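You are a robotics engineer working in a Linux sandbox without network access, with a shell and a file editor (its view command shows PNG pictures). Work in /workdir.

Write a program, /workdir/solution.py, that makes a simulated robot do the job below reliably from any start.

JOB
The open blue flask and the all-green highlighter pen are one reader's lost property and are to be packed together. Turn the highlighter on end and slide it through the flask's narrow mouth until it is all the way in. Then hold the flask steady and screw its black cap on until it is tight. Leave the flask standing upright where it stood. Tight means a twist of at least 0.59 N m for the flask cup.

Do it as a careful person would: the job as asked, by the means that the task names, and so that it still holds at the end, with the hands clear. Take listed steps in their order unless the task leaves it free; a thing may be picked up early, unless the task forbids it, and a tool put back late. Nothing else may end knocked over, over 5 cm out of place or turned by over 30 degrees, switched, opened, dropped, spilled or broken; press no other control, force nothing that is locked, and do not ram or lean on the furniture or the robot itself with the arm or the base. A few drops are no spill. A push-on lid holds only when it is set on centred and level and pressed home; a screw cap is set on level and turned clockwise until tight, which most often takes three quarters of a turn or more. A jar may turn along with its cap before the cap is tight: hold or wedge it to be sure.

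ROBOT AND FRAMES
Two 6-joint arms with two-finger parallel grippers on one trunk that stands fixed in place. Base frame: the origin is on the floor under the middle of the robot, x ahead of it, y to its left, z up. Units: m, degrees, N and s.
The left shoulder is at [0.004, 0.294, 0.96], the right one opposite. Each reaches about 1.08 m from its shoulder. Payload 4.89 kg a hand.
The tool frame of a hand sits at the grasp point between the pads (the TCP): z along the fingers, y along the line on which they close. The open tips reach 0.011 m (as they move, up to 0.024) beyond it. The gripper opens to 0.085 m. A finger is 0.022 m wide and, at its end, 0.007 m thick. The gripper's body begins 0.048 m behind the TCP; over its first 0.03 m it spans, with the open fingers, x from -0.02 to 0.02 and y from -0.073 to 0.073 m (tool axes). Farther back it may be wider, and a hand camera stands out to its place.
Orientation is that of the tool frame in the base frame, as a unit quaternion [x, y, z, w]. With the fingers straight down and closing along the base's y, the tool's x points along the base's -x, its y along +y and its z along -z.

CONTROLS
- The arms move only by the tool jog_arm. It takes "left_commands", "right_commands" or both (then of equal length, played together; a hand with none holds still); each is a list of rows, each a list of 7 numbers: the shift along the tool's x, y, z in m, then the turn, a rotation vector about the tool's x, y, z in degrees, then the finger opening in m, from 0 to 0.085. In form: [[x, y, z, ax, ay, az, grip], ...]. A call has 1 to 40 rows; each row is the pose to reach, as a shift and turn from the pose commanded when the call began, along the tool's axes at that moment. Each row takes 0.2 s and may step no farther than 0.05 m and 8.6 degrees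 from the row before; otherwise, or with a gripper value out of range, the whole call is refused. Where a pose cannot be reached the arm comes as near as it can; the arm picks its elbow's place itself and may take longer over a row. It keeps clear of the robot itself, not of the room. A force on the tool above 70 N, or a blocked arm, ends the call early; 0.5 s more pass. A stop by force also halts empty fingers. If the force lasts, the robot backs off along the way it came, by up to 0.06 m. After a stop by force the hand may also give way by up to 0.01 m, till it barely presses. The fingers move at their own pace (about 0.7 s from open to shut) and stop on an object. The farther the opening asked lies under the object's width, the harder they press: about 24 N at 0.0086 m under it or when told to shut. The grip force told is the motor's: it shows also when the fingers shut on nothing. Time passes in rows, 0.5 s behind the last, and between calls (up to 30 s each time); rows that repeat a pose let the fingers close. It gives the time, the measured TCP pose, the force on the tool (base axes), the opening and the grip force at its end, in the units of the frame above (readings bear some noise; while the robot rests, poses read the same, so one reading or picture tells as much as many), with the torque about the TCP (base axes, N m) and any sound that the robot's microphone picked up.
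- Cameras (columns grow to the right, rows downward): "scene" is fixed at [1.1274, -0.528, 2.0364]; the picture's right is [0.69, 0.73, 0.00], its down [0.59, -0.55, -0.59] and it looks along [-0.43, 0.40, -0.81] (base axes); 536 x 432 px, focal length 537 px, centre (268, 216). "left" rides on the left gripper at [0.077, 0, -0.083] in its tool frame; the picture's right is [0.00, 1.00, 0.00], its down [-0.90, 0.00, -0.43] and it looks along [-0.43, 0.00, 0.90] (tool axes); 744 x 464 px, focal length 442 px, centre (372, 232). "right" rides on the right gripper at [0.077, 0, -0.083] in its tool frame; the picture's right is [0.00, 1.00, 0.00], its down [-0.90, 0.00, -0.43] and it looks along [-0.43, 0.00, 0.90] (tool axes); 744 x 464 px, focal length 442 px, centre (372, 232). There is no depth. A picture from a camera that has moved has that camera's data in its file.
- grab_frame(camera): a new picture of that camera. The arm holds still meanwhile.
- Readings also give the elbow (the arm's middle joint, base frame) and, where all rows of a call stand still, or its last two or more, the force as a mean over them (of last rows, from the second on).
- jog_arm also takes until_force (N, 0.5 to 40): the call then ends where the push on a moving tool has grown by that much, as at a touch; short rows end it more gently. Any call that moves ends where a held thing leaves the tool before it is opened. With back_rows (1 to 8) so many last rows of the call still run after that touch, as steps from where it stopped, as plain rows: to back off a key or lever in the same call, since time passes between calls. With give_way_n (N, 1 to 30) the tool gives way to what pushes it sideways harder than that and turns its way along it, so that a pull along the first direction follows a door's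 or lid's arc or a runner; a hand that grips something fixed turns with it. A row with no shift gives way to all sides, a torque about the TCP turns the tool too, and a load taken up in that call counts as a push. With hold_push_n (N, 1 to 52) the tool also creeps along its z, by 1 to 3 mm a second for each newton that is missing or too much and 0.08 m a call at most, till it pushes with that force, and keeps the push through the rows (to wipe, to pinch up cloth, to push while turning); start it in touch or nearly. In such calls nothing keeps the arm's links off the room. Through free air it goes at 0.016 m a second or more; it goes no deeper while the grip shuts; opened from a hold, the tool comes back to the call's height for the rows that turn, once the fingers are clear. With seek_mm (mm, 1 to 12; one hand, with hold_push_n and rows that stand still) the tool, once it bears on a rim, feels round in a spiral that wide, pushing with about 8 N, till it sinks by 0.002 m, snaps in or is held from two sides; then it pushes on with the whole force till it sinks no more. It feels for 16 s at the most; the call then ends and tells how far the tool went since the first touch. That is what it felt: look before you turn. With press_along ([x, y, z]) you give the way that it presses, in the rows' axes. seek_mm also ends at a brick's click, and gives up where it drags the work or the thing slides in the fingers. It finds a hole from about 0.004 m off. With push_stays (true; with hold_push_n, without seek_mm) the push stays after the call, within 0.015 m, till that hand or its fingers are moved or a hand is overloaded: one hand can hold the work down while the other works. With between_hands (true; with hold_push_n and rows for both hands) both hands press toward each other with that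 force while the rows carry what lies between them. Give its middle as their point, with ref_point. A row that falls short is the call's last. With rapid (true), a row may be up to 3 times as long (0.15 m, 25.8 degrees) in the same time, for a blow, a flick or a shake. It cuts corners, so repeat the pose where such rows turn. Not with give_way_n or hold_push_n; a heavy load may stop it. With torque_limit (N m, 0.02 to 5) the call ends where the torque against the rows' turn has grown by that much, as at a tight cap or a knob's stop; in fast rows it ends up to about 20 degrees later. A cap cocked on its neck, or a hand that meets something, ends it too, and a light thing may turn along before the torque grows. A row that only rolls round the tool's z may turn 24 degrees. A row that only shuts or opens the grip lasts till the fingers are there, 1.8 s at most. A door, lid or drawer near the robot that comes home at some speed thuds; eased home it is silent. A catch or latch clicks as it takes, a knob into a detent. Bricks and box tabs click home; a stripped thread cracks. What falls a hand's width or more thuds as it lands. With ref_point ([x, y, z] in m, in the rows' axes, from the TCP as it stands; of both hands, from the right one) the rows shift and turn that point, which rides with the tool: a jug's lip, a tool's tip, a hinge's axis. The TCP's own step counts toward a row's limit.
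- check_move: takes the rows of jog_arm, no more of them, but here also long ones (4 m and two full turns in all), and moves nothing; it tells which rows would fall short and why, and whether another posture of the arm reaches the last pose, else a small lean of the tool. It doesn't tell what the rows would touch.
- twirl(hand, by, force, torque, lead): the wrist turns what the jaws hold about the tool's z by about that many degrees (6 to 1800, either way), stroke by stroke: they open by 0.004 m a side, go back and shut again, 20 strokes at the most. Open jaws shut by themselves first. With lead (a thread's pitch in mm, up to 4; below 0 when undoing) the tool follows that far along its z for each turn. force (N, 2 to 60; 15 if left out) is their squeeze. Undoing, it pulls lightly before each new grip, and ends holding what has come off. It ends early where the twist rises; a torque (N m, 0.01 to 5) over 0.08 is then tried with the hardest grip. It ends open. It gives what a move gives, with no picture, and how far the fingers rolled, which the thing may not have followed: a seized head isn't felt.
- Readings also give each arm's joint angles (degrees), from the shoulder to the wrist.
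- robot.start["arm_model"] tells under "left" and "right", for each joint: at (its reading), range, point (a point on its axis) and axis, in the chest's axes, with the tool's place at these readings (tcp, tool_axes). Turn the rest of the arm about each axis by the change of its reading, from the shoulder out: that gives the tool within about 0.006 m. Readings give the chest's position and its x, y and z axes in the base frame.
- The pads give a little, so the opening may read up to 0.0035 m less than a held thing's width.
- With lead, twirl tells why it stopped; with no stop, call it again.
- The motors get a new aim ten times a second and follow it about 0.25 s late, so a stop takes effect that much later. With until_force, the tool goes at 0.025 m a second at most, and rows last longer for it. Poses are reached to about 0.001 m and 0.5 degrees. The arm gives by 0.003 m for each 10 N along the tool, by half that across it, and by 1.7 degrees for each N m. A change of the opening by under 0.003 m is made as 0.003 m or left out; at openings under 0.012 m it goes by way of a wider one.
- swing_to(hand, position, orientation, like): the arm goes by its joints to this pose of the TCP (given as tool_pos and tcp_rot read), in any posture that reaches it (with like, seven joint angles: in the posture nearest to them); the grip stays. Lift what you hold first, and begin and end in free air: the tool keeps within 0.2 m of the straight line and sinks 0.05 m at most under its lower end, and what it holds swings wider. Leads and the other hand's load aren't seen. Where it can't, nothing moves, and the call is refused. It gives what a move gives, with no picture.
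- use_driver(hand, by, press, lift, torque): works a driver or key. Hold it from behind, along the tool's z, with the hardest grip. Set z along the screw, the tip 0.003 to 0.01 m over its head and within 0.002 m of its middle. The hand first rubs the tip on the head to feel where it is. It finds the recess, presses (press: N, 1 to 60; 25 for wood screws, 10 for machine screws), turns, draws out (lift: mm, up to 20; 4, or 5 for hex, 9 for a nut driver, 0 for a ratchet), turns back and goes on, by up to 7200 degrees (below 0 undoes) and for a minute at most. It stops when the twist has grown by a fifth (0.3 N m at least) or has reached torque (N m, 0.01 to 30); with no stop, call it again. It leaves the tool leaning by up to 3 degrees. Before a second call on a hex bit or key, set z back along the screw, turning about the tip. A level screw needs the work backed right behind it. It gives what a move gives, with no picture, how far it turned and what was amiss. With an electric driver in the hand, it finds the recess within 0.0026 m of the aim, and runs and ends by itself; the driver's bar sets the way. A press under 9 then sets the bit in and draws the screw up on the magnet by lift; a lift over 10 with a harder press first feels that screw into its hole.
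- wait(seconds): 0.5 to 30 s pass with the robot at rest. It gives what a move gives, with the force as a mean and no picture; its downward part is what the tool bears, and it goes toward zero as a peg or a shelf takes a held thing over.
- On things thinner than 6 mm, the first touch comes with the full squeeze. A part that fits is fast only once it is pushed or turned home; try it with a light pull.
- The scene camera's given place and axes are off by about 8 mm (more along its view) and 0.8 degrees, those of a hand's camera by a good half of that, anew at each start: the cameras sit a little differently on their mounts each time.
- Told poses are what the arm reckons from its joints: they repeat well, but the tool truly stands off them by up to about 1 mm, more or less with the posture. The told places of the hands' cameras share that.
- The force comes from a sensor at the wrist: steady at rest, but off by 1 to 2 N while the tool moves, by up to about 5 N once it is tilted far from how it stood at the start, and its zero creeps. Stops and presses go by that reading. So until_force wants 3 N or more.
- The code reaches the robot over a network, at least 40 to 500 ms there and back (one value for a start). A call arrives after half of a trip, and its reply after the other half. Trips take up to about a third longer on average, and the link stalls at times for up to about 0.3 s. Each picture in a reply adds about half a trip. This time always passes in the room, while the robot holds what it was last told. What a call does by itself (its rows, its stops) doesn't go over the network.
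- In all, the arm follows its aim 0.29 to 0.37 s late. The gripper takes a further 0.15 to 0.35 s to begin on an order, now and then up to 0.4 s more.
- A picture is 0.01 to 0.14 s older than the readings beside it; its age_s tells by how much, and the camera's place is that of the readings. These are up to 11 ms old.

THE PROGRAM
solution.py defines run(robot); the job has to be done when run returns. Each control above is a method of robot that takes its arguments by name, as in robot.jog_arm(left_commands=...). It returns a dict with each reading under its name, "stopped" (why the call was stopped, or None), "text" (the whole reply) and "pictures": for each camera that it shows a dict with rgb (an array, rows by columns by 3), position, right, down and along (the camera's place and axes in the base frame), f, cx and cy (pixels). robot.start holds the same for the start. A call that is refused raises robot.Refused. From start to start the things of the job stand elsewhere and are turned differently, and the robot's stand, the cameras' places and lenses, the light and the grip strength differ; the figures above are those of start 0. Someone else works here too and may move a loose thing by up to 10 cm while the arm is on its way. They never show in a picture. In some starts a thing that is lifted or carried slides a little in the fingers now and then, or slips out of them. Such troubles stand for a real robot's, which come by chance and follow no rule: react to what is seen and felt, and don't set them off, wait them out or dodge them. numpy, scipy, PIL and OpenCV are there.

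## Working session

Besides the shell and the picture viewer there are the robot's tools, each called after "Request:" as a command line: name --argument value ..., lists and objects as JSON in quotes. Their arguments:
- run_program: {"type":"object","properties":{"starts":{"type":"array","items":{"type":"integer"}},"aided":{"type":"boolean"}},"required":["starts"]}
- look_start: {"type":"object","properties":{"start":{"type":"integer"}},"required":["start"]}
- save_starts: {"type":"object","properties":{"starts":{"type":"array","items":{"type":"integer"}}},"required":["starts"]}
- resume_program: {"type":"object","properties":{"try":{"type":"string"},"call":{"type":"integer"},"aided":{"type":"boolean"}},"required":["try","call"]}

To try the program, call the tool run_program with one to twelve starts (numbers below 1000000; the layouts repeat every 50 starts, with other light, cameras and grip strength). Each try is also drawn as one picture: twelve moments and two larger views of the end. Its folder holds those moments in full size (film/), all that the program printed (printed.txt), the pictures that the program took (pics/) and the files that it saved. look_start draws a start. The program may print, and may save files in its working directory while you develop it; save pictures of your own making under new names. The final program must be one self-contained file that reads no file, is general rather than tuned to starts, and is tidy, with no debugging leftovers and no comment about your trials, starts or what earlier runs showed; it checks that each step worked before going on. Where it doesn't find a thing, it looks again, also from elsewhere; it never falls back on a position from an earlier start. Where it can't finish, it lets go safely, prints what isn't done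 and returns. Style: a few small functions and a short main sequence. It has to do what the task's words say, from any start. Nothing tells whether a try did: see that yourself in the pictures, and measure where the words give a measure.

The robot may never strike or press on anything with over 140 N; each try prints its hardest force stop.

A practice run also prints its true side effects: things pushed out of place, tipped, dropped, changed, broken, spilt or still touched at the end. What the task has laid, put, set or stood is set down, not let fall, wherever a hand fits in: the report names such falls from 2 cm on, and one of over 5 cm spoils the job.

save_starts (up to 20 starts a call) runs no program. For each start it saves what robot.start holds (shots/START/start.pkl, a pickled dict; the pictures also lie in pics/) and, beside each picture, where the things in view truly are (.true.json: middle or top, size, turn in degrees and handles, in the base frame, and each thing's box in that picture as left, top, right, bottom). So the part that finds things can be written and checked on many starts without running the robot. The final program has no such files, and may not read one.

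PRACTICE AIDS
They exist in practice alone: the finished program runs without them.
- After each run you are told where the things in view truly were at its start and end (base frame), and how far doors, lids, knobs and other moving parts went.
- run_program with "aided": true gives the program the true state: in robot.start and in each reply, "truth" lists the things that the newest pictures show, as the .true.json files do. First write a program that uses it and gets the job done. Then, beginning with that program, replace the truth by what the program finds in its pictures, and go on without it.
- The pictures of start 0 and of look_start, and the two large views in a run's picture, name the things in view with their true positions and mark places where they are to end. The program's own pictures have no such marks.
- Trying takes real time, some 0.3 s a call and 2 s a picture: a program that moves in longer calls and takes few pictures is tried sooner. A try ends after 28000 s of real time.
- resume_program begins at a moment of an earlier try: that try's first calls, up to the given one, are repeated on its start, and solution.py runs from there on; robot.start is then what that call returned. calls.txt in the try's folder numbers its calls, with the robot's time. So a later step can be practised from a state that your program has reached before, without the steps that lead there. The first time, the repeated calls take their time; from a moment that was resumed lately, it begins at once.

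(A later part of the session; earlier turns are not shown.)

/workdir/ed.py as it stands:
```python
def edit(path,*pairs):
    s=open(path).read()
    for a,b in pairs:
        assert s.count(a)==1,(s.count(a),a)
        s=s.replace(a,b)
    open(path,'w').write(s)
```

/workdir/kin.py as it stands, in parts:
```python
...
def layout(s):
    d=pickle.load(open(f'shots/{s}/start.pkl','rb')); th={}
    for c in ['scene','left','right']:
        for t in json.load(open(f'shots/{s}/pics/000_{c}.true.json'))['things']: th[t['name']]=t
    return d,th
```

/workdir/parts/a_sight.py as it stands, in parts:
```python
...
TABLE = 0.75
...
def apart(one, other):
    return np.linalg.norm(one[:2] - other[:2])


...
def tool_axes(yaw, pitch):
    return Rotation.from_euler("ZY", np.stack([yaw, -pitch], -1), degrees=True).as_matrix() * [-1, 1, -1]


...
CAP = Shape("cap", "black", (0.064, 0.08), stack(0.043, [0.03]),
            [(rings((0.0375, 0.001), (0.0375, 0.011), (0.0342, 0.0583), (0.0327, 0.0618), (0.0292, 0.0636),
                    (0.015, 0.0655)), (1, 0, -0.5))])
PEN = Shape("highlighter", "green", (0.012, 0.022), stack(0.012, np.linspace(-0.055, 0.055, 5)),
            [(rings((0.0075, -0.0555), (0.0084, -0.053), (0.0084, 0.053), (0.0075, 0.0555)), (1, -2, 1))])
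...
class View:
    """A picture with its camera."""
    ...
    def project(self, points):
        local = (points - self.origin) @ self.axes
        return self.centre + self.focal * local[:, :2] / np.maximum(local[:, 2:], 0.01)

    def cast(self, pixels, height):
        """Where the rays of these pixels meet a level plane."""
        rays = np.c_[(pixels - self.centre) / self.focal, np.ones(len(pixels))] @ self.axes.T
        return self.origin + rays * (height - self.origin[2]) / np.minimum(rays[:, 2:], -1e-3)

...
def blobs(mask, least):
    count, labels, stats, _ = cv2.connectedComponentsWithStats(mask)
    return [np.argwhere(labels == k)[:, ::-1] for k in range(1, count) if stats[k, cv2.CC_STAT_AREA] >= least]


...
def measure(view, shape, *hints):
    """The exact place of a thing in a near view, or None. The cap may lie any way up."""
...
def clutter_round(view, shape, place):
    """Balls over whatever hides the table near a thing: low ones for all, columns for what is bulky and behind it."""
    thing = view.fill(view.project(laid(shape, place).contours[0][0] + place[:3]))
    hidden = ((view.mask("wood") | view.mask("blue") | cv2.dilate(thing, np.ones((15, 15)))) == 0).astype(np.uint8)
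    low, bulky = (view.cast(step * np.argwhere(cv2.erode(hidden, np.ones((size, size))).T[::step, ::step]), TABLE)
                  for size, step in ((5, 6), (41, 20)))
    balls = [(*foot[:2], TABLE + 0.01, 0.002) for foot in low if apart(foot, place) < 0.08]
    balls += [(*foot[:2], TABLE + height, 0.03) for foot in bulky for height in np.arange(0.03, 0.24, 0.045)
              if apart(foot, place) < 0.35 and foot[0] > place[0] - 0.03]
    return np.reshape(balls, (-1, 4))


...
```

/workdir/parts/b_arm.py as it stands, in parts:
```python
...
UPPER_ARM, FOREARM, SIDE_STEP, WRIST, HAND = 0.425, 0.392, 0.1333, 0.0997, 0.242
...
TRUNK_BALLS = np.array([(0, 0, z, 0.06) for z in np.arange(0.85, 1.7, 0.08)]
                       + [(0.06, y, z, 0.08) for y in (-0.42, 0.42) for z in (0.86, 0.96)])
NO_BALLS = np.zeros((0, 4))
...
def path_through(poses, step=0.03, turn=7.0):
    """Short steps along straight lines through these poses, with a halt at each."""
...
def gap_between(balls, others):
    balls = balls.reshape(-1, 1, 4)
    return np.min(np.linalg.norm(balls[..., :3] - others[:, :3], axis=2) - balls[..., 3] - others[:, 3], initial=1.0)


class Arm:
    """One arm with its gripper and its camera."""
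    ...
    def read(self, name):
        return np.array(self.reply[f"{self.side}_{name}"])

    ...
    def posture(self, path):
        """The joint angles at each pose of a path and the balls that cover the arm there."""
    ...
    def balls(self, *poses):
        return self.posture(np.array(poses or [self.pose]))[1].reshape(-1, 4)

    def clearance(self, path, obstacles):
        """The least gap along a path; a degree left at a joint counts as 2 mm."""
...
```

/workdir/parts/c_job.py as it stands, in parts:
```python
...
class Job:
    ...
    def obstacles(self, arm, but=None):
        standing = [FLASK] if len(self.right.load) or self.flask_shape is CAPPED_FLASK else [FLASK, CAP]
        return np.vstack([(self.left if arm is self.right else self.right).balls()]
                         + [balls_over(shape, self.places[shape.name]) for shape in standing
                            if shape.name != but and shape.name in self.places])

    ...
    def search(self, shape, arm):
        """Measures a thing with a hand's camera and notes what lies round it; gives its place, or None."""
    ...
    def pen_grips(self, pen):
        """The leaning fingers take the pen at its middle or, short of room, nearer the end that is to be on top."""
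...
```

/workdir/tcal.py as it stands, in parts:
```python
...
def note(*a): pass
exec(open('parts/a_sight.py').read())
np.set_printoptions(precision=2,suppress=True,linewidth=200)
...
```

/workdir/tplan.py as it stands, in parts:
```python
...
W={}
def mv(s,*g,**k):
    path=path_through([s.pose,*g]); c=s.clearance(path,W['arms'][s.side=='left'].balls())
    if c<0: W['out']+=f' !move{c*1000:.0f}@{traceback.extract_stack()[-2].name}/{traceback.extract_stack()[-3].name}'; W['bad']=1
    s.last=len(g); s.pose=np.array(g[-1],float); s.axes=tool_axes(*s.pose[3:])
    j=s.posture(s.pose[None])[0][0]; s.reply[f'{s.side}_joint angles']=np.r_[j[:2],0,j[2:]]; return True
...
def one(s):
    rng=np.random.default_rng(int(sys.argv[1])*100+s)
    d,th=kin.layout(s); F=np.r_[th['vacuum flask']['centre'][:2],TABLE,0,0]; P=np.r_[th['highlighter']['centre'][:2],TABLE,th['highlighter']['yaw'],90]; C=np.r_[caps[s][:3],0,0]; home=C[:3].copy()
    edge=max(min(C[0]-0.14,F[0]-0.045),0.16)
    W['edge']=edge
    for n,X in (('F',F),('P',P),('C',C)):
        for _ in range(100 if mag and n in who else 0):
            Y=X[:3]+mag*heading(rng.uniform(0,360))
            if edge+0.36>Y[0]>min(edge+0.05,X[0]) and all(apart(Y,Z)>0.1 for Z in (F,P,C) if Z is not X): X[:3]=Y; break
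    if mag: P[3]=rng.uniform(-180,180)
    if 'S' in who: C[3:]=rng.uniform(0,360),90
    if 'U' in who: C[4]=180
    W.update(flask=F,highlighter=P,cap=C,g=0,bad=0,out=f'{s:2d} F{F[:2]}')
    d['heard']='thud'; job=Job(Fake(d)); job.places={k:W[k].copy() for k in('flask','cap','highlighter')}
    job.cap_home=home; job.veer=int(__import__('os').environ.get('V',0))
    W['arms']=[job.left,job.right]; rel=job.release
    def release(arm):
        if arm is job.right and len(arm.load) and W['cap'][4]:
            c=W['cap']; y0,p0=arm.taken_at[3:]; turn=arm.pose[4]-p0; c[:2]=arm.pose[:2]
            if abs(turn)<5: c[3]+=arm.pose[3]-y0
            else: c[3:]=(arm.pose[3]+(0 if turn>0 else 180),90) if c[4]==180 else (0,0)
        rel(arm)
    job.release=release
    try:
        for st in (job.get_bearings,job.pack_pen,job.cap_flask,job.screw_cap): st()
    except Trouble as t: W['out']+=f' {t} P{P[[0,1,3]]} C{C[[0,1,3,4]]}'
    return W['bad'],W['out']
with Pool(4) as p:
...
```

```bash
cd /workdir && cat > tprobe.py <<'EOF'
import pickle,re,kin,numpy as np,sys
def note(*a): pass
exec(''.join(open(f'parts/{p}.py').read() for p in ('a_sight','b_arm')))
np.set_printoptions(precision=3,suppress=True,linewidth=220)
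d,th=kin.layout(3)
class F: start=d
R=Arm(F,'right')
out=pickle.load(open('runs/037_start3/probe.pkl','rb'))
def feats(p):
    j,b=R.posture(p[None]); b=b[:,0]
    w=p[:3]-HAND*tool_axes(*p[3:])[:,2]-R.base
    return dict(rad=np.hypot(*w[:2]), self=gap_between(b[11:],b[:5]), hand=gap_between(b[13:],b[:6]), trunk=gap_between(b[10:],TRUNK_BALLS), upper=gap_between(b[1:10],TRUNK_BALLS[:-4]), cl=R.clearance(p[None],NO_BALLS)),j[0]
good=[];bad=[]
for path,b in out:
    k=len(path)
    if b:
        m=re.search(r'\(row (\d+): ([^;]*)',str(b)); k=int(m.group(1))-1; bad.append((path[k],m.group(2)))
    good+=list(path[:k])
print(len(good),len(bad))
rows=[]
for p,why in bad:
    f,j=feats(p)
    if f['cl']>0: print(p,why[:40],{k:round(v,3) for k,v in f.items()},j.round(0))
G=[feats(p)[0] for p in good[::3]]
for k in G[0]: print(k,np.percentile([g[k] for g in G if g['cl']>0],[0,1,5,25,50]))
EOF
python tprobe.py | cut -c1-250 | head -70
```

```text
9578 82
[  0.174  -0.417   1.044 -49.73  -18.585] the arm would meet the robot's body {'rad': np.float64(0.173), 'self': np.float64(0.016), 'hand': np.float64(0.016), 'trunk': np.float64(0.025), 'upper': np.float64(-0.05), 'cl': np.float64(0.025)} [-69. -58.
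[ 0.279 -0.382  1.162  7.271 13.832] the arm would meet the robot's body {'rad': np.float64(0.164), 'self': np.float64(0.163), 'hand': np.float64(0.163), 'trunk': np.float64(0.182), 'upper': np.float64(0.017), 'cl': np.float64(0.079)} [-43. -55. 118.
[ 0.267 -0.377  1.086 67.947 10.396] the arm would meet the robot's body {'rad': np.float64(0.19), 'self': np.float64(0.076), 'hand': np.float64(0.076), 'trunk': np.float64(0.122), 'upper': np.float64(0.013), 'cl': np.float64(0.076)} [ -44.  -53.  12
[  0.208  -0.4     1.014 -16.807 -10.867] the arm would meet the robot's body {'rad': np.float64(0.192), 'self': np.float64(0.024), 'hand': np.float64(0.024), 'trunk': np.float64(0.054), 'upper': np.float64(0.025), 'cl': np.float64(0.054)} [-42. -55.
[  0.09   -0.25    1.016 -52.139   2.257] the arm would meet the robot's body {'rad': np.float64(0.179), 'self': np.float64(0.02), 'hand': np.float64(0.02), 'trunk': np.float64(0.059), 'upper': np.float64(0.238), 'cl': np.float64(0.053)} [ 34. -59. 1
[  0.186  -0.296   1.081 -67.884 -20.987] the arm would meet the robot's body {'rad': np.float64(0.164), 'self': np.float64(0.03), 'hand': np.float64(0.03), 'trunk': np.float64(0.088), 'upper': np.float64(0.041), 'cl': np.float64(0.074)} [-39. -58. 1
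[ 0.28  -0.29   1.205 58.163 27.157] the arm would meet the robot's body {'rad': np.float64(0.166), 'self': np.float64(0.167), 'hand': np.float64(0.167), 'trunk': np.float64(0.218), 'upper': np.float64(0.028), 'cl': np.float64(0.086)} [ -41.  -52.  1
[  0.306  -0.345   0.929 -97.536 -26.553] the arm would meet the robot's body {'rad': np.float64(0.235), 'self': np.float64(0.026), 'hand': np.float64(0.026), 'trunk': np.float64(0.094), 'upper': np.float64(0.027), 'cl': np.float64(0.034)} [-43. -41.
[  0.145  -0.301   1.     51.887 -13.138] the arm would meet the robot's body {'rad': np.float64(0.201), 'self': np.float64(0.015), 'hand': np.float64(0.015), 'trunk': np.float64(0.053), 'upper': np.float64(0.186), 'cl': np.float64(0.053)} [ 12. -53.
[ 0.226 -0.324  1.021 74.484  9.849] the arm would meet the robot's body {'rad': np.float64(0.165), 'self': np.float64(0.004), 'hand': np.float64(0.004), 'trunk': np.float64(0.081), 'upper': np.float64(0.064), 'cl': np.float64(0.055)} [ -34.  -63.  1
[  0.249  -0.419   1.003 -26.387  -3.488] the arm would meet the robot's body {'rad': np.float64(0.202), 'self': np.float64(0.058), 'hand': np.float64(0.058), 'trunk': np.float64(0.071), 'upper': np.float64(0.018), 'cl': np.float64(0.052)} [-43. -53.
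[ 0.172 -0.384  1.247 74.759 -7.236] the arm would meet the robot's body {'rad': np.float64(0.137), 'self': np.float64(0.172), 'hand': np.float64(0.172), 'trunk': np.float64(0.182), 'upper': np.float64(-0.014), 'cl': np.float64(0.08)} [ -49.  -55.  1
[  0.082  -0.29    1.045 128.469  -4.069] the arm would meet the robot's body {'rad': np.float64(0.144), 'self': np.float64(0.02), 'hand': np.float64(0.02), 'trunk': np.float64(0.04), 'upper': np.float64(0.202), 'cl': np.float64(0.04)} [  18.  -69.  
[ 0.257 -0.385  1.054 93.823  7.483] the arm would meet the robot's body {'rad': np.float64(0.199), 'self': np.float64(0.059), 'hand': np.float64(0.059), 'trunk': np.float64(0.087), 'upper': np.float64(0.028), 'cl': np.float64(0.068)} [ -41.  -52.  1
[  0.156  -0.21    1.005 -51.911 -22.063] the arm would meet the robot's body {'rad': np.float64(0.206), 'self': np.float64(0.019), 'hand': np.float64(0.019), 'trunk': np.float64(0.094), 'upper': np.float64(0.169), 'cl': np.float64(0.053)} [  2. -51.
[ 0.298 -0.395  1.072 19.748 12.826] the arm would meet the robot's body {'rad': np.float64(0.187), 'self': np.float64(0.101), 'hand': np.float64(0.101), 'trunk': np.float64(0.119), 'upper': np.float64(0.017), 'cl': np.float64(0.066)} [-43. -55. 131.
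[  0.135  -0.275   1.089 112.546  12.987] the arm would meet the robot's body {'rad': np.float64(0.135), 'self': np.float64(0.03), 'hand': np.float64(0.03), 'trunk': np.float64(0.091), 'upper': np.float64(0.049), 'cl': np.float64(0.05)} [ -37.  -69. 
[  0.206  -0.446   0.984  97.553 -29.146] the arm would meet the robot's body {'rad': np.float64(0.159), 'self': np.float64(0.056), 'hand': np.float64(0.056), 'trunk': np.float64(0.009), 'upper': np.float64(0.116), 'cl': np.float64(0.009)} [ -22.  -6
[  0.26   -0.304   0.957 -60.387 -36.592] the arm would meet the robot's body {'rad': np.float64(0.271), 'self': np.float64(0.019), 'hand': np.float64(0.019), 'trunk': np.float64(0.081), 'upper': np.float64(0.08), 'cl': np.float64(0.05)} [-31. -31. 1
[ 0.229 -0.375  1.056 76.247  2.003] the arm would meet the robot's body {'rad': np.float64(0.171), 'self': np.float64(0.041), 'hand': np.float64(0.041), 'trunk': np.float64(0.073), 'upper': np.float64(0.042), 'cl': np.float64(0.066)} [ -39.  -59.  1
[  0.208  -0.409   1.198 117.183 -14.174] the arm would meet the robot's body {'rad': np.float64(0.137), 'self': np.float64(0.182), 'hand': np.float64(0.182), 'trunk': np.float64(0.168), 'upper': np.float64(-0.026), 'cl': np.float64(0.015)} [ -50.  -
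[ 0.178 -0.305  1.007 59.801 -6.108] the arm would meet the robot's body {'rad': np.float64(0.19), 'self': np.float64(0.021), 'hand': np.float64(0.021), 'trunk': np.float64(0.059), 'upper': np.float64(0.169), 'cl': np.float64(0.052)} [  2. -56. 138. 
[ 0.267 -0.339  1.104 40.83  14.957] the arm would meet the robot's body {'rad': np.float64(0.164), 'self': np.float64(0.098), 'hand': np.float64(0.098), 'trunk': np.float64(0.133), 'upper': np.float64(0.036), 'cl': np.float64(0.072)} [-40. -59. 126.
[ 0.213 -0.23   1.169 75.734 29.294] the arm would meet the robot's body {'rad': np.float64(0.145), 'self': np.float64(0.118), 'hand': np.float64(0.118), 'trunk': np.float64(0.175), 'upper': np.float64(0.056), 'cl': np.float64(0.072)} [ -36.  -59.  1
[  0.218  -0.435   1.137 115.657 -25.351] the arm would meet the robot's body {'rad': np.float64(0.138), 'self': np.float64(0.152), 'hand': np.float64(0.152), 'trunk': np.float64(0.121), 'upper': np.float64(0.028), 'cl': np.float64(0.034)} [ -40.  -6
[ 0.182 -0.216  1.166 85.77  30.354] the arm would meet the robot's body {'rad': np.float64(0.14), 'self': np.float64(0.095), 'hand': np.float64(0.095), 'trunk': np.float64(0.169), 'upper': np.float64(0.055), 'cl': np.float64(0.07)} [ -36.  -60.  114
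[ 0.209 -0.235  1.204 85.777 30.767] the arm would meet the robot's body {'rad': np.float64(0.153), 'self': np.float64(0.119), 'hand': np.float64(0.119), 'trunk': np.float64(0.207), 'upper': np.float64(0.047), 'cl': np.float64(0.084)} [ -37.  -53.  1
[  0.102  -0.364   1.187  15.224 -18.316] the arm would meet the robot's body {'rad': np.float64(0.138), 'self': np.float64(0.102), 'hand': np.float64(0.102), 'trunk': np.float64(0.141), 'upper': np.float64(0.031), 'cl': np.float64(0.074)} [-41. -58.
[  0.075  -0.263   0.98   38.093 -15.255] the arm would meet the robot's body {'rad': np.float64(0.206), 'self': np.float64(0.026), 'hand': np.float64(0.026), 'trunk': np.float64(0.036), 'upper': np.float64(0.227), 'cl': np.float64(0.036)} [ 31. -51.
[ 0.227 -0.228  1.156 79.029 33.094] the arm would meet the robot's body {'rad': np.float64(0.155), 'self': np.float64(0.115), 'hand': np.float64(0.115), 'trunk': np.float64(0.168), 'upper': np.float64(0.056), 'cl': np.float64(0.076)} [ -36.  -57.  1
[  0.099  -0.316   1.051  43.981 -11.935] the arm would meet the robot's body {'rad': np.float64(0.158), 'self': np.float64(0.02), 'hand': np.float64(0.02), 'trunk': np.float64(0.043), 'upper': np.float64(0.173), 'cl': np.float64(0.043)} [  4. -63. 1
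[ 0.212 -0.242  1.199 69.4   25.748] the arm would meet the robot's body {'rad': np.float64(0.14), 'self': np.float64(0.133), 'hand': np.float64(0.133), 'trunk': np.float64(0.177), 'upper': np.float64(0.048), 'cl': np.float64(0.074)} [ -37.  -58.  10
[ 0.204 -0.23   1.209 71.675 27.289] the arm would meet the robot's body {'rad': np.float64(0.138), 'self': np.float64(0.134), 'hand': np.float64(0.134), 'trunk': np.float64(0.172), 'upper': np.float64(0.048), 'cl': np.float64(0.074)} [ -37.  -58.  1
[ 0.213 -0.229  1.169 67.658 28.194] the arm would meet the robot's body {'rad': np.float64(0.139), 'self': np.float64(0.126), 'hand': np.float64(0.126), 'trunk': np.float64(0.171), 'upper': np.float64(0.053), 'cl': np.float64(0.066)} [ -36.  -62.  1
[ 0.169 -0.305  1.028 99.1   -4.678] the arm would meet the robot's body {'rad': np.float64(0.171), 'self': np.float64(0.023), 'hand': np.float64(0.023), 'trunk': np.float64(0.048), 'upper': np.float64(0.168), 'cl': np.float64(0.048)} [  1. -61. 136.
[  0.044  -0.209   0.998 -14.859 -13.295] the arm would meet the robot's body {'rad': np.float64(0.2), 'self': np.float64(0.015), 'hand': np.float64(0.015), 'trunk': np.float64(0.076), 'upper': np.float64(0.243), 'cl': np.float64(0.051)} [ 37. -53. 1
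[  0.106  -0.255   0.992 -19.26    1.258] the arm would meet the robot's body {'rad': np.float64(0.171), 'self': np.float64(0.02), 'hand': np.float64(0.02), 'trunk': np.float64(0.035), 'upper': np.float64(0.217), 'cl': np.float64(0.035)} [ 25. -62. 1
[  0.09   -0.257   0.993 -13.737   0.202] the arm would meet the robot's body {'rad': np.float64(0.166), 'self': np.float64(0.012), 'hand': np.float64(0.012), 'trunk': np.float64(0.03), 'upper': np.float64(0.221), 'cl': np.float64(0.03)} [ 26. -64. 1
[ 0.181 -0.229  1.129 94.174 29.409] the arm would meet the robot's body {'rad': np.float64(0.149), 'self': np.float64(0.071), 'hand': np.float64(0.071), 'trunk': np.float64(0.143), 'upper': np.float64(0.062), 'cl': np.float64(0.071)} [ -35.  -60.  1
[ 0.204 -0.305  1.2   85.238 12.891] the arm would meet the robot's body {'rad': np.float64(0.152), 'self': np.float64(0.125), 'hand': np.float64(0.125), 'trunk': np.float64(0.192), 'upper': np.float64(0.046), 'cl': np.float64(0.084)} [ -38.  -53.  1
[  0.206  -0.36    0.951 -17.523  -7.501] the arm would meet the robot's body {'rad': np.float64(0.183), 'self': np.float64(-0.0), 'hand': np.float64(-0.0), 'trunk': np.float64(0.03), 'upper': np.float64(0.082), 'cl': np.float64(0.03)} [-31. -59. 145
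[ 0.291 -0.347  0.947 60.756 14.585] the arm would meet the robot's body {'rad': np.float64(0.202), 'self': np.float64(0.026), 'hand': np.float64(0.026), 'trunk': np.float64(0.079), 'upper': np.float64(0.055), 'cl': np.float64(0.033)} [-35. -53. 148.
[ 0.138 -0.216  0.935 43.914  7.257] the arm would meet the robot's body {'rad': np.float64(0.191), 'self': np.float64(0.004), 'hand': np.float64(0.004), 'trunk': np.float64(0.04), 'upper': np.float64(0.223), 'cl': np.float64(0.026)} [ 29. -56. 151. 
[  0.148  -0.24    0.977 -43.275  -4.407] the arm would meet the robot's body {'rad': np.float64(0.195), 'self': np.float64(0.021), 'hand': np.float64(0.021), 'trunk': np.float64(0.06), 'upper': np.float64(0.193), 'cl': np.float64(0.043)} [ 16. -55. 
[ 0.211 -0.218  0.927  4.802 28.371] the arm would meet the robot's body {'rad': np.float64(0.196), 'self': np.float64(0.019), 'hand': np.float64(0.059), 'trunk': np.float64(0.008), 'upper': np.float64(0.236), 'cl': np.float64(0.008)} [ 37. -46. 160.
[ 0.267 -0.332  1.025 68.265 15.272] the arm would meet the robot's body {'rad': np.float64(0.185), 'self': np.float64(0.032), 'hand': np.float64(0.032), 'trunk': np.float64(0.1), 'upper': np.float64(0.048), 'cl': np.float64(0.056)} [ -37.  -57.  136
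[  0.177  -0.325   0.994 -16.066  -0.4  ] the arm would meet the robot's body {'rad': np.float64(0.152), 'self': np.float64(0.014), 'hand': np.float64(0.014), 'trunk': np.float64(0.027), 'upper': np.float64(0.113), 'cl': np.float64(0.027)} [-23. -70.
[  0.186  -0.33    0.94   37.921 -17.48 ] the arm would meet the robot's body {'rad': np.float64(0.227), 'self': np.float64(0.025), 'hand': np.float64(0.025), 'trunk': np.float64(0.022), 'upper': np.float64(0.167), 'cl': np.float64(0.022)} [  0. -45.
[ 0.164 -0.377  1.092 69.184 -7.128] the arm would meet the robot's body {'rad': np.float64(0.135), 'self': np.float64(0.063), 'hand': np.float64(0.063), 'trunk': np.float64(0.063), 'upper': np.float64(-0.015), 'cl': np.float64(0.049)} [ -49.  -70.  
[ 0.232 -0.356  1.034 -1.382  8.9  ] the arm would meet the robot's body {'rad': np.float64(0.149), 'self': np.float64(0.045), 'hand': np.float64(0.045), 'trunk': np.float64(0.067), 'upper': np.float64(0.044), 'cl': np.float64(0.053)} [-37. -69. 137.
[  0.187  -0.33    0.975 117.914  -8.411] the arm would meet the robot's body {'rad': np.float64(0.164), 'self': np.float64(0.022), 'hand': np.float64(0.022), 'trunk': np.float64(0.017), 'upper': np.float64(0.159), 'cl': np.float64(0.017)} [  -7.  -6
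[  0.19   -0.354   1.167 -61.747   1.71 ] the arm would meet the robot's body {'rad': np.float64(0.146), 'self': np.float64(0.133), 'hand': np.float64(0.133), 'trunk': np.float64(0.136), 'upper': np.float64(0.051), 'cl': np.float64(0.073)} [-37. -59.
[  0.129  -0.257   1.012 -12.295 -14.074] the arm would meet the robot's body {'rad': np.float64(0.197), 'self': np.float64(0.021), 'hand': np.float64(0.021), 'trunk': np.float64(0.048), 'upper': np.float64(0.177), 'cl': np.float64(0.048)} [  7. -53.
[  0.238  -0.399   0.921 -43.216 -12.624] the arm would meet the robot's body {'rad': np.float64(0.217), 'self': np.float64(-0.007), 'hand': np.float64(-0.007), 'trunk': np.float64(0.048), 'upper': np.float64(0.02), 'cl': np.float64(0.033)} [-42. -47
[ 0.248 -0.343  0.96  41.862  5.029] the arm would meet the robot's body {'rad': np.float64(0.183), 'self': np.float64(0.019), 'hand': np.float64(0.019), 'trunk': np.float64(0.036), 'upper': np.float64(0.097), 'cl': np.float64(0.036)} [-27. -59. 146.
[ 0.188 -0.327  1.014 43.689 -4.79 ] the arm would meet the robot's body {'rad': np.float64(0.178), 'self': np.float64(0.015), 'hand': np.float64(0.015), 'trunk': np.float64(0.057), 'upper': np.float64(0.149), 'cl': np.float64(0.054)} [-11. -59. 137.
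[  0.257  -0.421   1.089 -77.711   0.834] the arm would meet the robot's body {'rad': np.float64(0.196), 'self': np.float64(0.107), 'hand': np.float64(0.107), 'trunk': np.float64(0.106), 'upper': np.float64(0.021), 'cl': np.float64(0.076)} [-42. -52.
[  0.204  -0.361   1.044 -49.788  -9.996] the arm would meet the robot's body {'rad': np.float64(0.173), 'self': np.float64(0.039), 'hand': np.float64(0.039), 'trunk': np.float64(0.046), 'upper': np.float64(0.028), 'cl': np.float64(0.046)} [-41. -58.
[ 0.27  -0.294  0.951 63.55  18.806] the arm would meet the robot's body {'rad': np.float64(0.184), 'self': np.float64(0.017), 'hand': np.float64(0.017), 'trunk': np.float64(0.064), 'upper': np.float64(0.089), 'cl': np.float64(0.031)} [-29. -59. 149.
[  0.199  -0.356   1.    -15.373   5.253] the arm would meet the robot's body {'rad': np.float64(0.137), 'self': np.float64(-0.002), 'hand': np.float64(-0.002), 'trunk': np.float64(0.041), 'upper': np.float64(-0.001), 'cl': np.float64(0.035)} [-46. -
[  0.22   -0.386   0.955 -23.1    -1.86 ] the arm would meet the robot's body {'rad': np.float64(0.17), 'self': np.float64(-0.003), 'hand': np.float64(-0.003), 'trunk': np.float64(0.026), 'upper': np.float64(0.026), 'cl': np.float64(0.026)} [-41. -64
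[  0.229  -0.293   1.011 101.928  13.5  ] the arm would meet the robot's body {'rad': np.float64(0.195), 'self': np.float64(0.017), 'hand': np.float64(0.017), 'trunk': np.float64(0.084), 'upper': np.float64(0.116), 'cl': np.float64(0.054)} [ -21.  -5
[ 0.245 -0.322  1.08  48.789 13.267] the arm would meet the robot's body {'rad': np.float64(0.158), 'self': np.float64(0.067), 'hand': np.float64(0.067), 'trunk': np.float64(0.11), 'upper': np.float64(0.051), 'cl': np.float64(0.066)} [-37. -62. 129. 
[ 0.272 -0.377  0.965  1.254 10.349] the arm would meet the robot's body {'rad': np.float64(0.174), 'self': np.float64(0.016), 'hand': np.float64(0.016), 'trunk': np.float64(0.036), 'upper': np.float64(0.053), 'cl': np.float64(0.033)} [-36. -63. 148.
[  0.237  -0.3     1.069 -87.894 -25.393] the arm would meet the robot's body {'rad': np.float64(0.182), 'self': np.float64(0.04), 'hand': np.float64(0.04), 'trunk': np.float64(0.114), 'upper': np.float64(0.025), 'cl': np.float64(0.072)} [-42. -55. 1
[ 0.251 -0.358  0.985 18.274 12.025] the arm would meet the robot's body {'rad': np.float64(0.15), 'self': np.float64(0.013), 'hand': np.float64(0.013), 'trunk': np.float64(0.029), 'upper': np.float64(0.005), 'cl': np.float64(0.029)} [-45. -72. 144. 
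[  0.207  -0.377   0.985   4.521 -10.83 ] the arm would meet the robot's body {'rad': np.float64(0.198), 'self': np.float64(0.014), 'hand': np.float64(0.014), 'trunk': np.float64(0.042), 'upper': np.float64(0.087), 'cl': np.float64(0.042)} [-29. -54.
[ 0.252 -0.345  1.035 97.984 16.015] the arm would meet the robot's body {'rad': np.float64(0.202), 'self': np.float64(0.031), 'hand': np.float64(0.031), 'trunk': np.float64(0.085), 'upper': np.float64(0.041), 'cl': np.float64(0.064)} [ -39.  -52.  1
rad [0.134 0.14  0.155 0.232 0.296]
```

```bash
cd /workdir && cat >> tprobe.py <<'EOF'
print('----')
B=[(feats(p),p) for p,_ in bad]; B=[b for b in B if b[0][0]['cl']>0]
print(sorted((round(j[1]),round(j[2]),round(f['self']*1000)) for (f,j),p in B)[-22:])
J=np.array([feats(p)[1] for p in good[::3]]); print(np.percentile(J[:,1],[0,1,5,25,50]))
EOF
python tprobe.py | sed -n '/----/,$p' | cut -c1-600
cat > /tmp/tp.py <<'EOF'
import re
s=open('/workdir/tplan.py').read()
s=s.replace("    if c<0: W['out']","    W['lean']=min(W.get('lean',(0,)),(s.posture(path)[0][:,1].min().round(),[f.name for f in traceback.extract_stack() if f.name not in('go','approach','grasp','pick_up','over_flask','find','reach','mv')][-1]))\n    if c<0: W['out']")
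s=s.replace("W.update(flask=F","W.update(lean=(0,),flask=F").replace("    return W['bad'],W['out']","    return W['bad'],W['out']+f' LEAN {float(W[\"lean\"][0])} {W[\"lean\"][1]}'")
open('/workdir/tplan.py','w').write(s)
EOF
python /tmp/tp.py; V=0 OMP_NUM_THREADS=1 python tplan.py 1 0 A | grep -o "^.\{17\}\|LEAN.*" | paste - - | sort -k5 -n | awk '{printf "%s | ", $0} NR%3==0{print ""}'
```

```text
----
[(-55, 142, 21), (-54, 137, 17), (-54, 140, 14), (-53, 107, 125), (-53, 108, 119), (-53, 126, 76), (-53, 135, 21), (-53, 137, 15), (-53, 138, 15), (-53, 138, 58), (-53, 148, 26), (-52, 110, 167), (-52, 126, 107), (-52, 130, 59), (-52, 132, 31), (-51, 137, 19), (-51, 139, 26), (-47, 147, -7), (-46, 160, 19), (-45, 145, 25), (-41, 147, 26), (-31, 139, 19)]
[-72.45  -62.662 -57.51  -42.231 -30.358]
 0 F[ 0.73 -0.1 ]	LEAN -23.0 hold_flask |  1 F[ 0.3  -0.03]	LEAN -63.0 cap_flask |  2 F[ 0.35 -0.07]	LEAN -61.0 face_flask | 
 3 F[ 0.38 -0.08]	LEAN -58.0 face_flask |  4 F[ 0.33 -0.15]	LEAN -58.0 face_flask |  5 F[ 0.41 -0.34]	LEAN -54.0 face_flask | 
 6 F[ 0.31 -0.11]	LEAN -64.0 face_flask |  7 F[ 0.4  -0.19]	LEAN -65.0 face_flask |  8 F[ 0.73 -0.11]	LEAN -23.0 hold_flask | 
 9 F[ 0.36 -0.2 ]	LEAN -58.0 face_flask | 10 F[ 0.47 -0.06]	LEAN -41.0 cap_flask | 11 F[ 0.27 -0.04]	LEAN -56.0 face_flask | 
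12 F[ 0.62 -0.05]	LEAN -38.0 face_flask | 13 F[ 0.72 -0.15]	LEAN -23.0 hold_flask | 14 F[ 0.29 -0.12]	LEAN -65.0 face_flask | 
15 F[ 0.38 -0.01]	LEAN -61.0 face_flask | 16 F[ 0.27 -0.09]	LEAN -58.0 face_flask | 17 F[ 0.82 -0.14]	LEAN -21.0 hold_flask | 
18 F[ 0.4  -0.23]	LEAN -52.0 face_flask | 19 F[ 0.42 -0.14]	LEAN -59.0 face_flask | 20 F[ 0.22 -0.09]	LEAN -65.0 face_flask | 
21 F[ 0.37 -0.14]	LEAN -54.0 face_flask | 22 F[0.28 0.03] p	LEAN -60.0 face_flask | 23 F[ 0.38 -0.07]	LEAN -56.0 face_flask | 
24 F[ 0.32 -0.15]	LEAN -58.0 face_flask | 25 F[ 0.66 -0.23]	LEAN -30.0 face_flask | 26 F[ 0.77 -0.28]	LEAN -22.0 hold_flask | 
27 F[ 0.43 -0.21]	LEAN -62.0 face_flask | 28 F[ 0.71 -0.16]	LEAN -23.0 hold_flask | 29 F[ 0.42 -0.27]	LEAN -59.0 face_flask | 
30 F[ 0.42 -0.04]	LEAN -51.0 face_flask | 31 F[ 0.58 -0.11]	LEAN -30.0 face_flask | 32 F[ 0.74 -0.15]	LEAN -22.0 hold_flask | 
33 F[ 0.36 -0.04]	LEAN -59.0 face_flask | 34 F[ 0.35 -0.02]	LEAN -63.0 face_flask | 35 F[ 0.85 -0.05]	LEAN -20.0 face_flask | 
36 F[ 0.31 -0.18]	LEAN -58.0 face_flask | 37 F[0.43 0.32] c	LEAN -56.0 slide_pen_in | 38 F[0.76 0.01] p	LEAN -22.0 hold_flask | 
39 F[0.31 0.04] p	LEAN -58.0 face_flask | 40 F[ 0.66 -0.12]	LEAN -25.0 hold_flask | 41 F[ 0.47 -0.12]	LEAN -49.0 face_flask | 
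42 F[ 0.34 -0.19]	LEAN -61.0 face_flask | 43 F[ 0.4  -0.04]	LEAN -59.0 face_flask | 44 F[ 0.77 -0.26]	LEAN -22.0 hold_flask | 
45 F[0.77 0.08] p	LEAN -22.0 hold_flask | 46 F[ 0.26 -0.21]	LEAN -64.0 face_flask | 47 F[ 0.42 -0.08]	LEAN -55.0 face_flask | 
48 F[ 0.42 -0.22]	LEAN -58.0 face_flask | 49 F[ 0.4  -0.02]	LEAN -53.0 face_flask | 
```

```bash
cd /workdir && cat >> tprobe.py <<'EOF'
print('====')
BB=np.array([p for (f,j),p in B if f['self']>0.032]); GG=np.array([p for p in good[::2] if R.clearance(p[None],NO_BALLS)>0])
bb=R.posture(BB)[1]; gg=R.posture(GG)[1]
res=[]
for cx in np.arange(-0.2,0.05,0.01):
  for sl in (slice(1,10),slice(4,7),slice(5,6)):
    db=np.hypot(bb[sl,:,0]-cx,bb[sl,:,1]).min(0); dg=np.hypot(gg[sl,:,0]-cx,gg[sl,:,1]).min(0)
    t=np.percentile(db,97); res.append((np.sum(dg<t),round(cx,2),str(sl),round(t,3),round(db.min(),3)))
for r in sorted(res)[:8]: print(r)
print(len(GG))
hs=np.array([gap_between(gg[13:,k],gg[:6,k]) for k in range(len(GG))]); print([(t,np.sum(hs<t)) for t in (0,0.01,0.02,0.027,0.035)])
EOF
python tprobe.py | sed -n '/====/,$p' | cut -c1-600
```

```text
====
(np.int64(17), np.float64(-0.13), 'slice(1, 10, None)', np.float64(0.118), np.float64(0.041))
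(np.int64(17), np.float64(-0.13), 'slice(4, 7, None)', np.float64(0.118), np.float64(0.041))
(np.int64(19), np.float64(-0.14), 'slice(1, 10, None)', np.float64(0.118), np.float64(0.048))
(np.int64(19), np.float64(-0.14), 'slice(4, 7, None)', np.float64(0.118), np.float64(0.048))
(np.int64(20), np.float64(-0.14), 'slice(5, 6, None)', np.float64(0.119), np.float64(0.048))
(np.int64(20), np.float64(-0.13), 'slice(5, 6, None)', np.float64(0.119), np.float64(0.041))
(np.int64(21), np.float64(-0.12), 'slice(1, 10, None)', np.float64(0.121), np.float64(0.035))
(np.int64(21), np.float64(-0.12), 'slice(4, 7, None)', np.float64(0.121), np.float64(0.035))
4743
[(0, np.int64(0)), (0.01, np.int64(1)), (0.02, np.int64(4)), (0.027, np.int64(16)), (0.035, np.int64(34))]
```

```bash
cd /workdir && cat > t303.py <<'EOF'
import pickle,re,kin,numpy as np,sys
def note(*a): pass
exec(''.join(open(f'parts/{p}.py').read() for p in ('a_sight','b_arm','c_job')))
np.set_printoptions(precision=3,suppress=True,linewidth=220)
d,th=kin.layout(3)
class F: start=d; Refused=KeyError
job=Job(F); L=job.left; L.grip=0.046; L.reply['left_width']=0.046
job.right.pose=np.r_[0.42,-0.5,1.18,0,0]
log=pickle.load(open('runs/035_start303/log.pkl','rb'))
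for e in log:
    if e['tag'].split()[0] in ('56','78','100'):
        v=View(e['pic']); pen=measure(v,PEN); cl=clutter_round(v,PEN,pen); print(e['tag'],pen,len(cl))
        cols=cl[(cl[:,3]>0.01)&(cl[:,2]<0.79)]; print(' nearest cols',cols[np.argsort([apart(c,pen) for c in cols])[:5],:2].tolist() and np.round(cols[np.argsort([apart(c,pen) for c in cols])[:5],:2],3).tolist())
        if e['tag'].split()[0]=='56' or 'A' in sys.argv:
          for o in job.pen_grips(pen):
            room=L.clearance(path_through([o[0],*o]),job.obstacles(L,'highlighter'))
            if room>-0.9: print('  ',o[-1],'room %.3f'%room,'shun',[round(gap_between(L.balls(p),cl),3) for p in o])
print([ (t['name'],t['centre'],t['size'],t['yaw']) for t in log[-1]['truth'] if 'book' in t['name']])
EOF
python t303.py
```

```text
56 pack_pen/search/look_for [ 0.554  0.16   0.75  -1.429 90.   ] 385
 nearest cols [[0.726, 0.173], [0.726, 0.105], [0.745, 0.154], [0.744, 0.187], [0.726, 0.069]]
   [  0.561   0.159   0.778  -1.429 -20.   ] room 0.030 shun [np.float64(0.019), np.float64(0.016), np.float64(0.007)]
   [   0.547    0.16     0.778 -181.429  -20.   ] room 0.018 shun [np.float64(0.104), np.float64(0.084), np.float64(0.075)]
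   [  0.547   0.16    0.778 178.571 -20.   ] room 0.018 shun [np.float64(0.104), np.float64(0.084), np.float64(0.075)]
   [   0.561    0.159    0.778 -361.429  -20.   ] room 0.030 shun [np.float64(0.019), np.float64(0.016), np.float64(0.007)]
   [  0.561   0.159   0.778 358.571 -20.   ] room 0.030 shun [np.float64(0.019), np.float64(0.016), np.float64(0.007)]
   [  0.586   0.159   0.778  -1.429 -20.   ] room 0.030 shun [np.float64(0.019), np.float64(0.0), np.float64(-0.013)]
   [   0.522    0.16     0.778 -181.429  -20.   ] room 0.020 shun [np.float64(0.104), np.float64(0.109), np.float64(0.099)]
   [  0.522   0.16    0.778 178.571 -20.   ] room 0.020 shun [np.float64(0.104), np.float64(0.109), np.float64(0.099)]
   [   0.586    0.159    0.778 -361.429  -20.   ] room 0.030 shun [np.float64(0.019), np.float64(0.0), np.float64(-0.013)]
   [  0.586   0.159   0.778 358.571 -20.   ] room 0.030 shun [np.float64(0.019), np.float64(0.0), np.float64(-0.013)]
   [  0.569   0.159   0.777  -1.429 -40.   ] room 0.030 shun [np.float64(-0.048), np.float64(-0.063), np.float64(-0.07)]
   [   0.538    0.16     0.777 -181.429  -40.   ] room 0.018 shun [np.float64(0.182), np.float64(0.14), np.float64(0.122)]
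   [  0.538   0.16    0.777 178.571 -40.   ] room 0.018 shun [np.float64(0.182), np.float64(0.14), np.float64(0.122)]
   [   0.569    0.159    0.777 -361.429  -40.   ] room 0.030 shun [np.float64(-0.048), np.float64(-0.063), np.float64(-0.07)]
   [  0.569   0.159   0.777 358.571 -40.   ] room 0.030 shun [np.float64(-0.048), np.float64(-0.063), np.float64(-0.07)]
   [  0.594   0.159   0.777  -1.429 -40.   ] room 0.030 shun [np.float64(-0.048), np.float64(-0.059), np.float64(-0.082)]
   [   0.513    0.161    0.777 -181.429  -40.   ] room 0.020 shun [np.float64(0.182), np.float64(0.165), np.float64(0.147)]
   [  0.513   0.161   0.777 178.571 -40.   ] room 0.020 shun [np.float64(0.182), np.float64(0.165), np.float64(0.147)]
   [   0.594    0.159    0.777 -361.429  -40.   ] room 0.030 shun [np.float64(-0.048), np.float64(-0.059), np.float64(-0.082)]
   [  0.594   0.159   0.777 358.571 -40.   ] room 0.030 shun [np.float64(-0.048), np.float64(-0.059), np.float64(-0.082)]
78 pack_pen/search/look_for [ 0.554  0.156  0.75  -1.412 90.   ] 250
 nearest cols [[0.725, 0.186], [0.721, 0.088], [0.753, 0.135], [0.755, 0.16], [0.752, 0.11]]
100 pack_pen/search/look_for [ 0.554  0.16   0.75  -1.474 90.   ] 420
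 nearest cols [[0.721, 0.152], [0.716, 0.1], [0.726, 0.2], [0.73, 0.129], [0.734, 0.179]]
[]
```

```bash
cd /workdir && cp -r parts old/parts_v4 && cat > /tmp/e.py <<'EOF'
import sys; sys.path.insert(0,'/workdir')
from ed import edit
edit('parts/a_sight.py',
('''    low, bulky = (view.cast(step * np.argwhere(cv2.erode(hidden, np.ones((size, size))).T[::step, ::step]), TABLE)
                  for size, step in ((5, 6), (41, 20)))
    balls = [(*foot[:2], TABLE + 0.01, 0.002) for foot in low if apart(foot, place) < 0.08]
    balls += [(*foot[:2], TABLE + height, 0.03) for foot in bulky for height in np.arange(0.03, 0.24, 0.045)
              if apart(foot, place) < 0.35 and foot[0] > place[0] - 0.03]
''','''    balls = []
    for pixels in blobs(cv2.erode(hidden, np.ones((5, 5))), 1):
        low, tall = (view.cast(pixels[(pixels % step == 0).all(1)], TABLE) for step in (6, 16))
        balls += [(*foot[:2], TABLE + 0.01, 0.002) for foot in low if apart(foot, place) < 0.08]
        balls += [(*foot[:2], TABLE + height, 0.03) for foot in tall for height in np.arange(0.03, 0.24, 0.045)
                  if len(pixels) > 9000 and apart(foot, place) < 0.25 and foot[0] > place[0] - 0.03]
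'''))
EOF
python /tmp/e.py && python t303.py | sed 's/np.float64//g' | head -16
cat > tclut.py <<'EOF'
import pickle,sys,glob,numpy as np
def note(*a): pass
exec(''.join(open(f'parts/{p}.py').read() for p in ('a_sight','b_arm','c_job')))
ims=[]
for r in sys.argv[1:]:
    log=pickle.load(open(f'runs/{r}/log.pkl','rb')); seen=set()
    for e in log[::-1]:
        if 'look_for' in e['tag'] and ('pack_pen' in e['tag'] or 'find' in e['tag']):
            sh=PEN if e['cam']=='left' else CAP
            if sh.name in seen: continue
            v=View(e['pic']); p=measure(v,sh)
            if p is None or np.linalg.norm(v.project(p[None,:3])-[372,350])>260: continue
            seen.add(sh.name); cl=clutter_round(v,sh,p); im=e['pic']['rgb'].copy()
            for b in cl[cl[:,2]<0.79]:
                u=v.project(np.r_[b[:2],TABLE][None])[0]; cv2.circle(im,tuple(u.astype(int)),4 if b[3]>0.01 else 1,(255,0,0) if b[3]>0.01 else (255,255,0),-1)
            cv2.putText(im,r+f' {len(cl)}',(5,25),0,0.8,(0,255,255),2); ims.append(cv2.resize(im,(372,232),interpolation=cv2.INTER_AREA))
ims+= [0*ims[0]]*(-len(ims)%4)
cv2.imwrite('m.png',np.vstack([np.hstack(ims[i:i+4]) for i in range(0,len(ims),4)])[:,:,::-1])
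EOF
python tclut.py 035_start303 035_start300 035_start301 035_start305 035_start306 035_start309 035_start311 035_start313 035_start324 035_start246
```

```text
56 pack_pen/search/look_for [ 0.554  0.16   0.75  -1.429 90.   ] 385
 nearest cols [[0.663, 0.182], [0.676, 0.168], [0.677, 0.193], [0.674, 0.115], [0.69, 0.152]]
   [  0.561   0.159   0.778  -1.429 -20.   ] room 0.030 shun [(-0.027), (-0.03), (-0.033)]
   [   0.547    0.16     0.778 -181.429  -20.   ] room 0.018 shun [(0.044), (0.024), (0.015)]
   [  0.547   0.16    0.778 178.571 -20.   ] room 0.018 shun [(0.044), (0.024), (0.015)]
   [   0.561    0.159    0.778 -361.429  -20.   ] room 0.030 shun [(-0.027), (-0.03), (-0.033)]
   [  0.561   0.159   0.778 358.571 -20.   ] room 0.030 shun [(-0.027), (-0.03), (-0.033)]
   [  0.586   0.159   0.778  -1.429 -20.   ] room 0.030 shun [(-0.027), (-0.046), (-0.041)]
   [   0.522    0.16     0.778 -181.429  -20.   ] room 0.020 shun [(0.044), (0.048), (0.039)]
   [  0.522   0.16    0.778 178.571 -20.   ] room 0.020 shun [(0.044), (0.048), (0.039)]
   [   0.586    0.159    0.778 -361.429  -20.   ] room 0.030 shun [(-0.027), (-0.046), (-0.041)]
   [  0.586   0.159   0.778 358.571 -20.   ] room 0.030 shun [(-0.027), (-0.046), (-0.041)]
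   [  0.569   0.159   0.777  -1.429 -40.   ] room 0.030 shun [(-0.062), (-0.06), (-0.078)]
   [   0.538    0.16     0.777 -181.429  -40.   ] room 0.018 shun [(0.12), (0.078), (0.061)]
   [  0.538   0.16    0.777 178.571 -40.   ] room 0.018 shun [(0.12), (0.078), (0.061)]
   [   0.569    0.159    0.777 -361.429  -40.   ] room 0.030 shun [(-0.062), (-0.06), (-0.078)]
```

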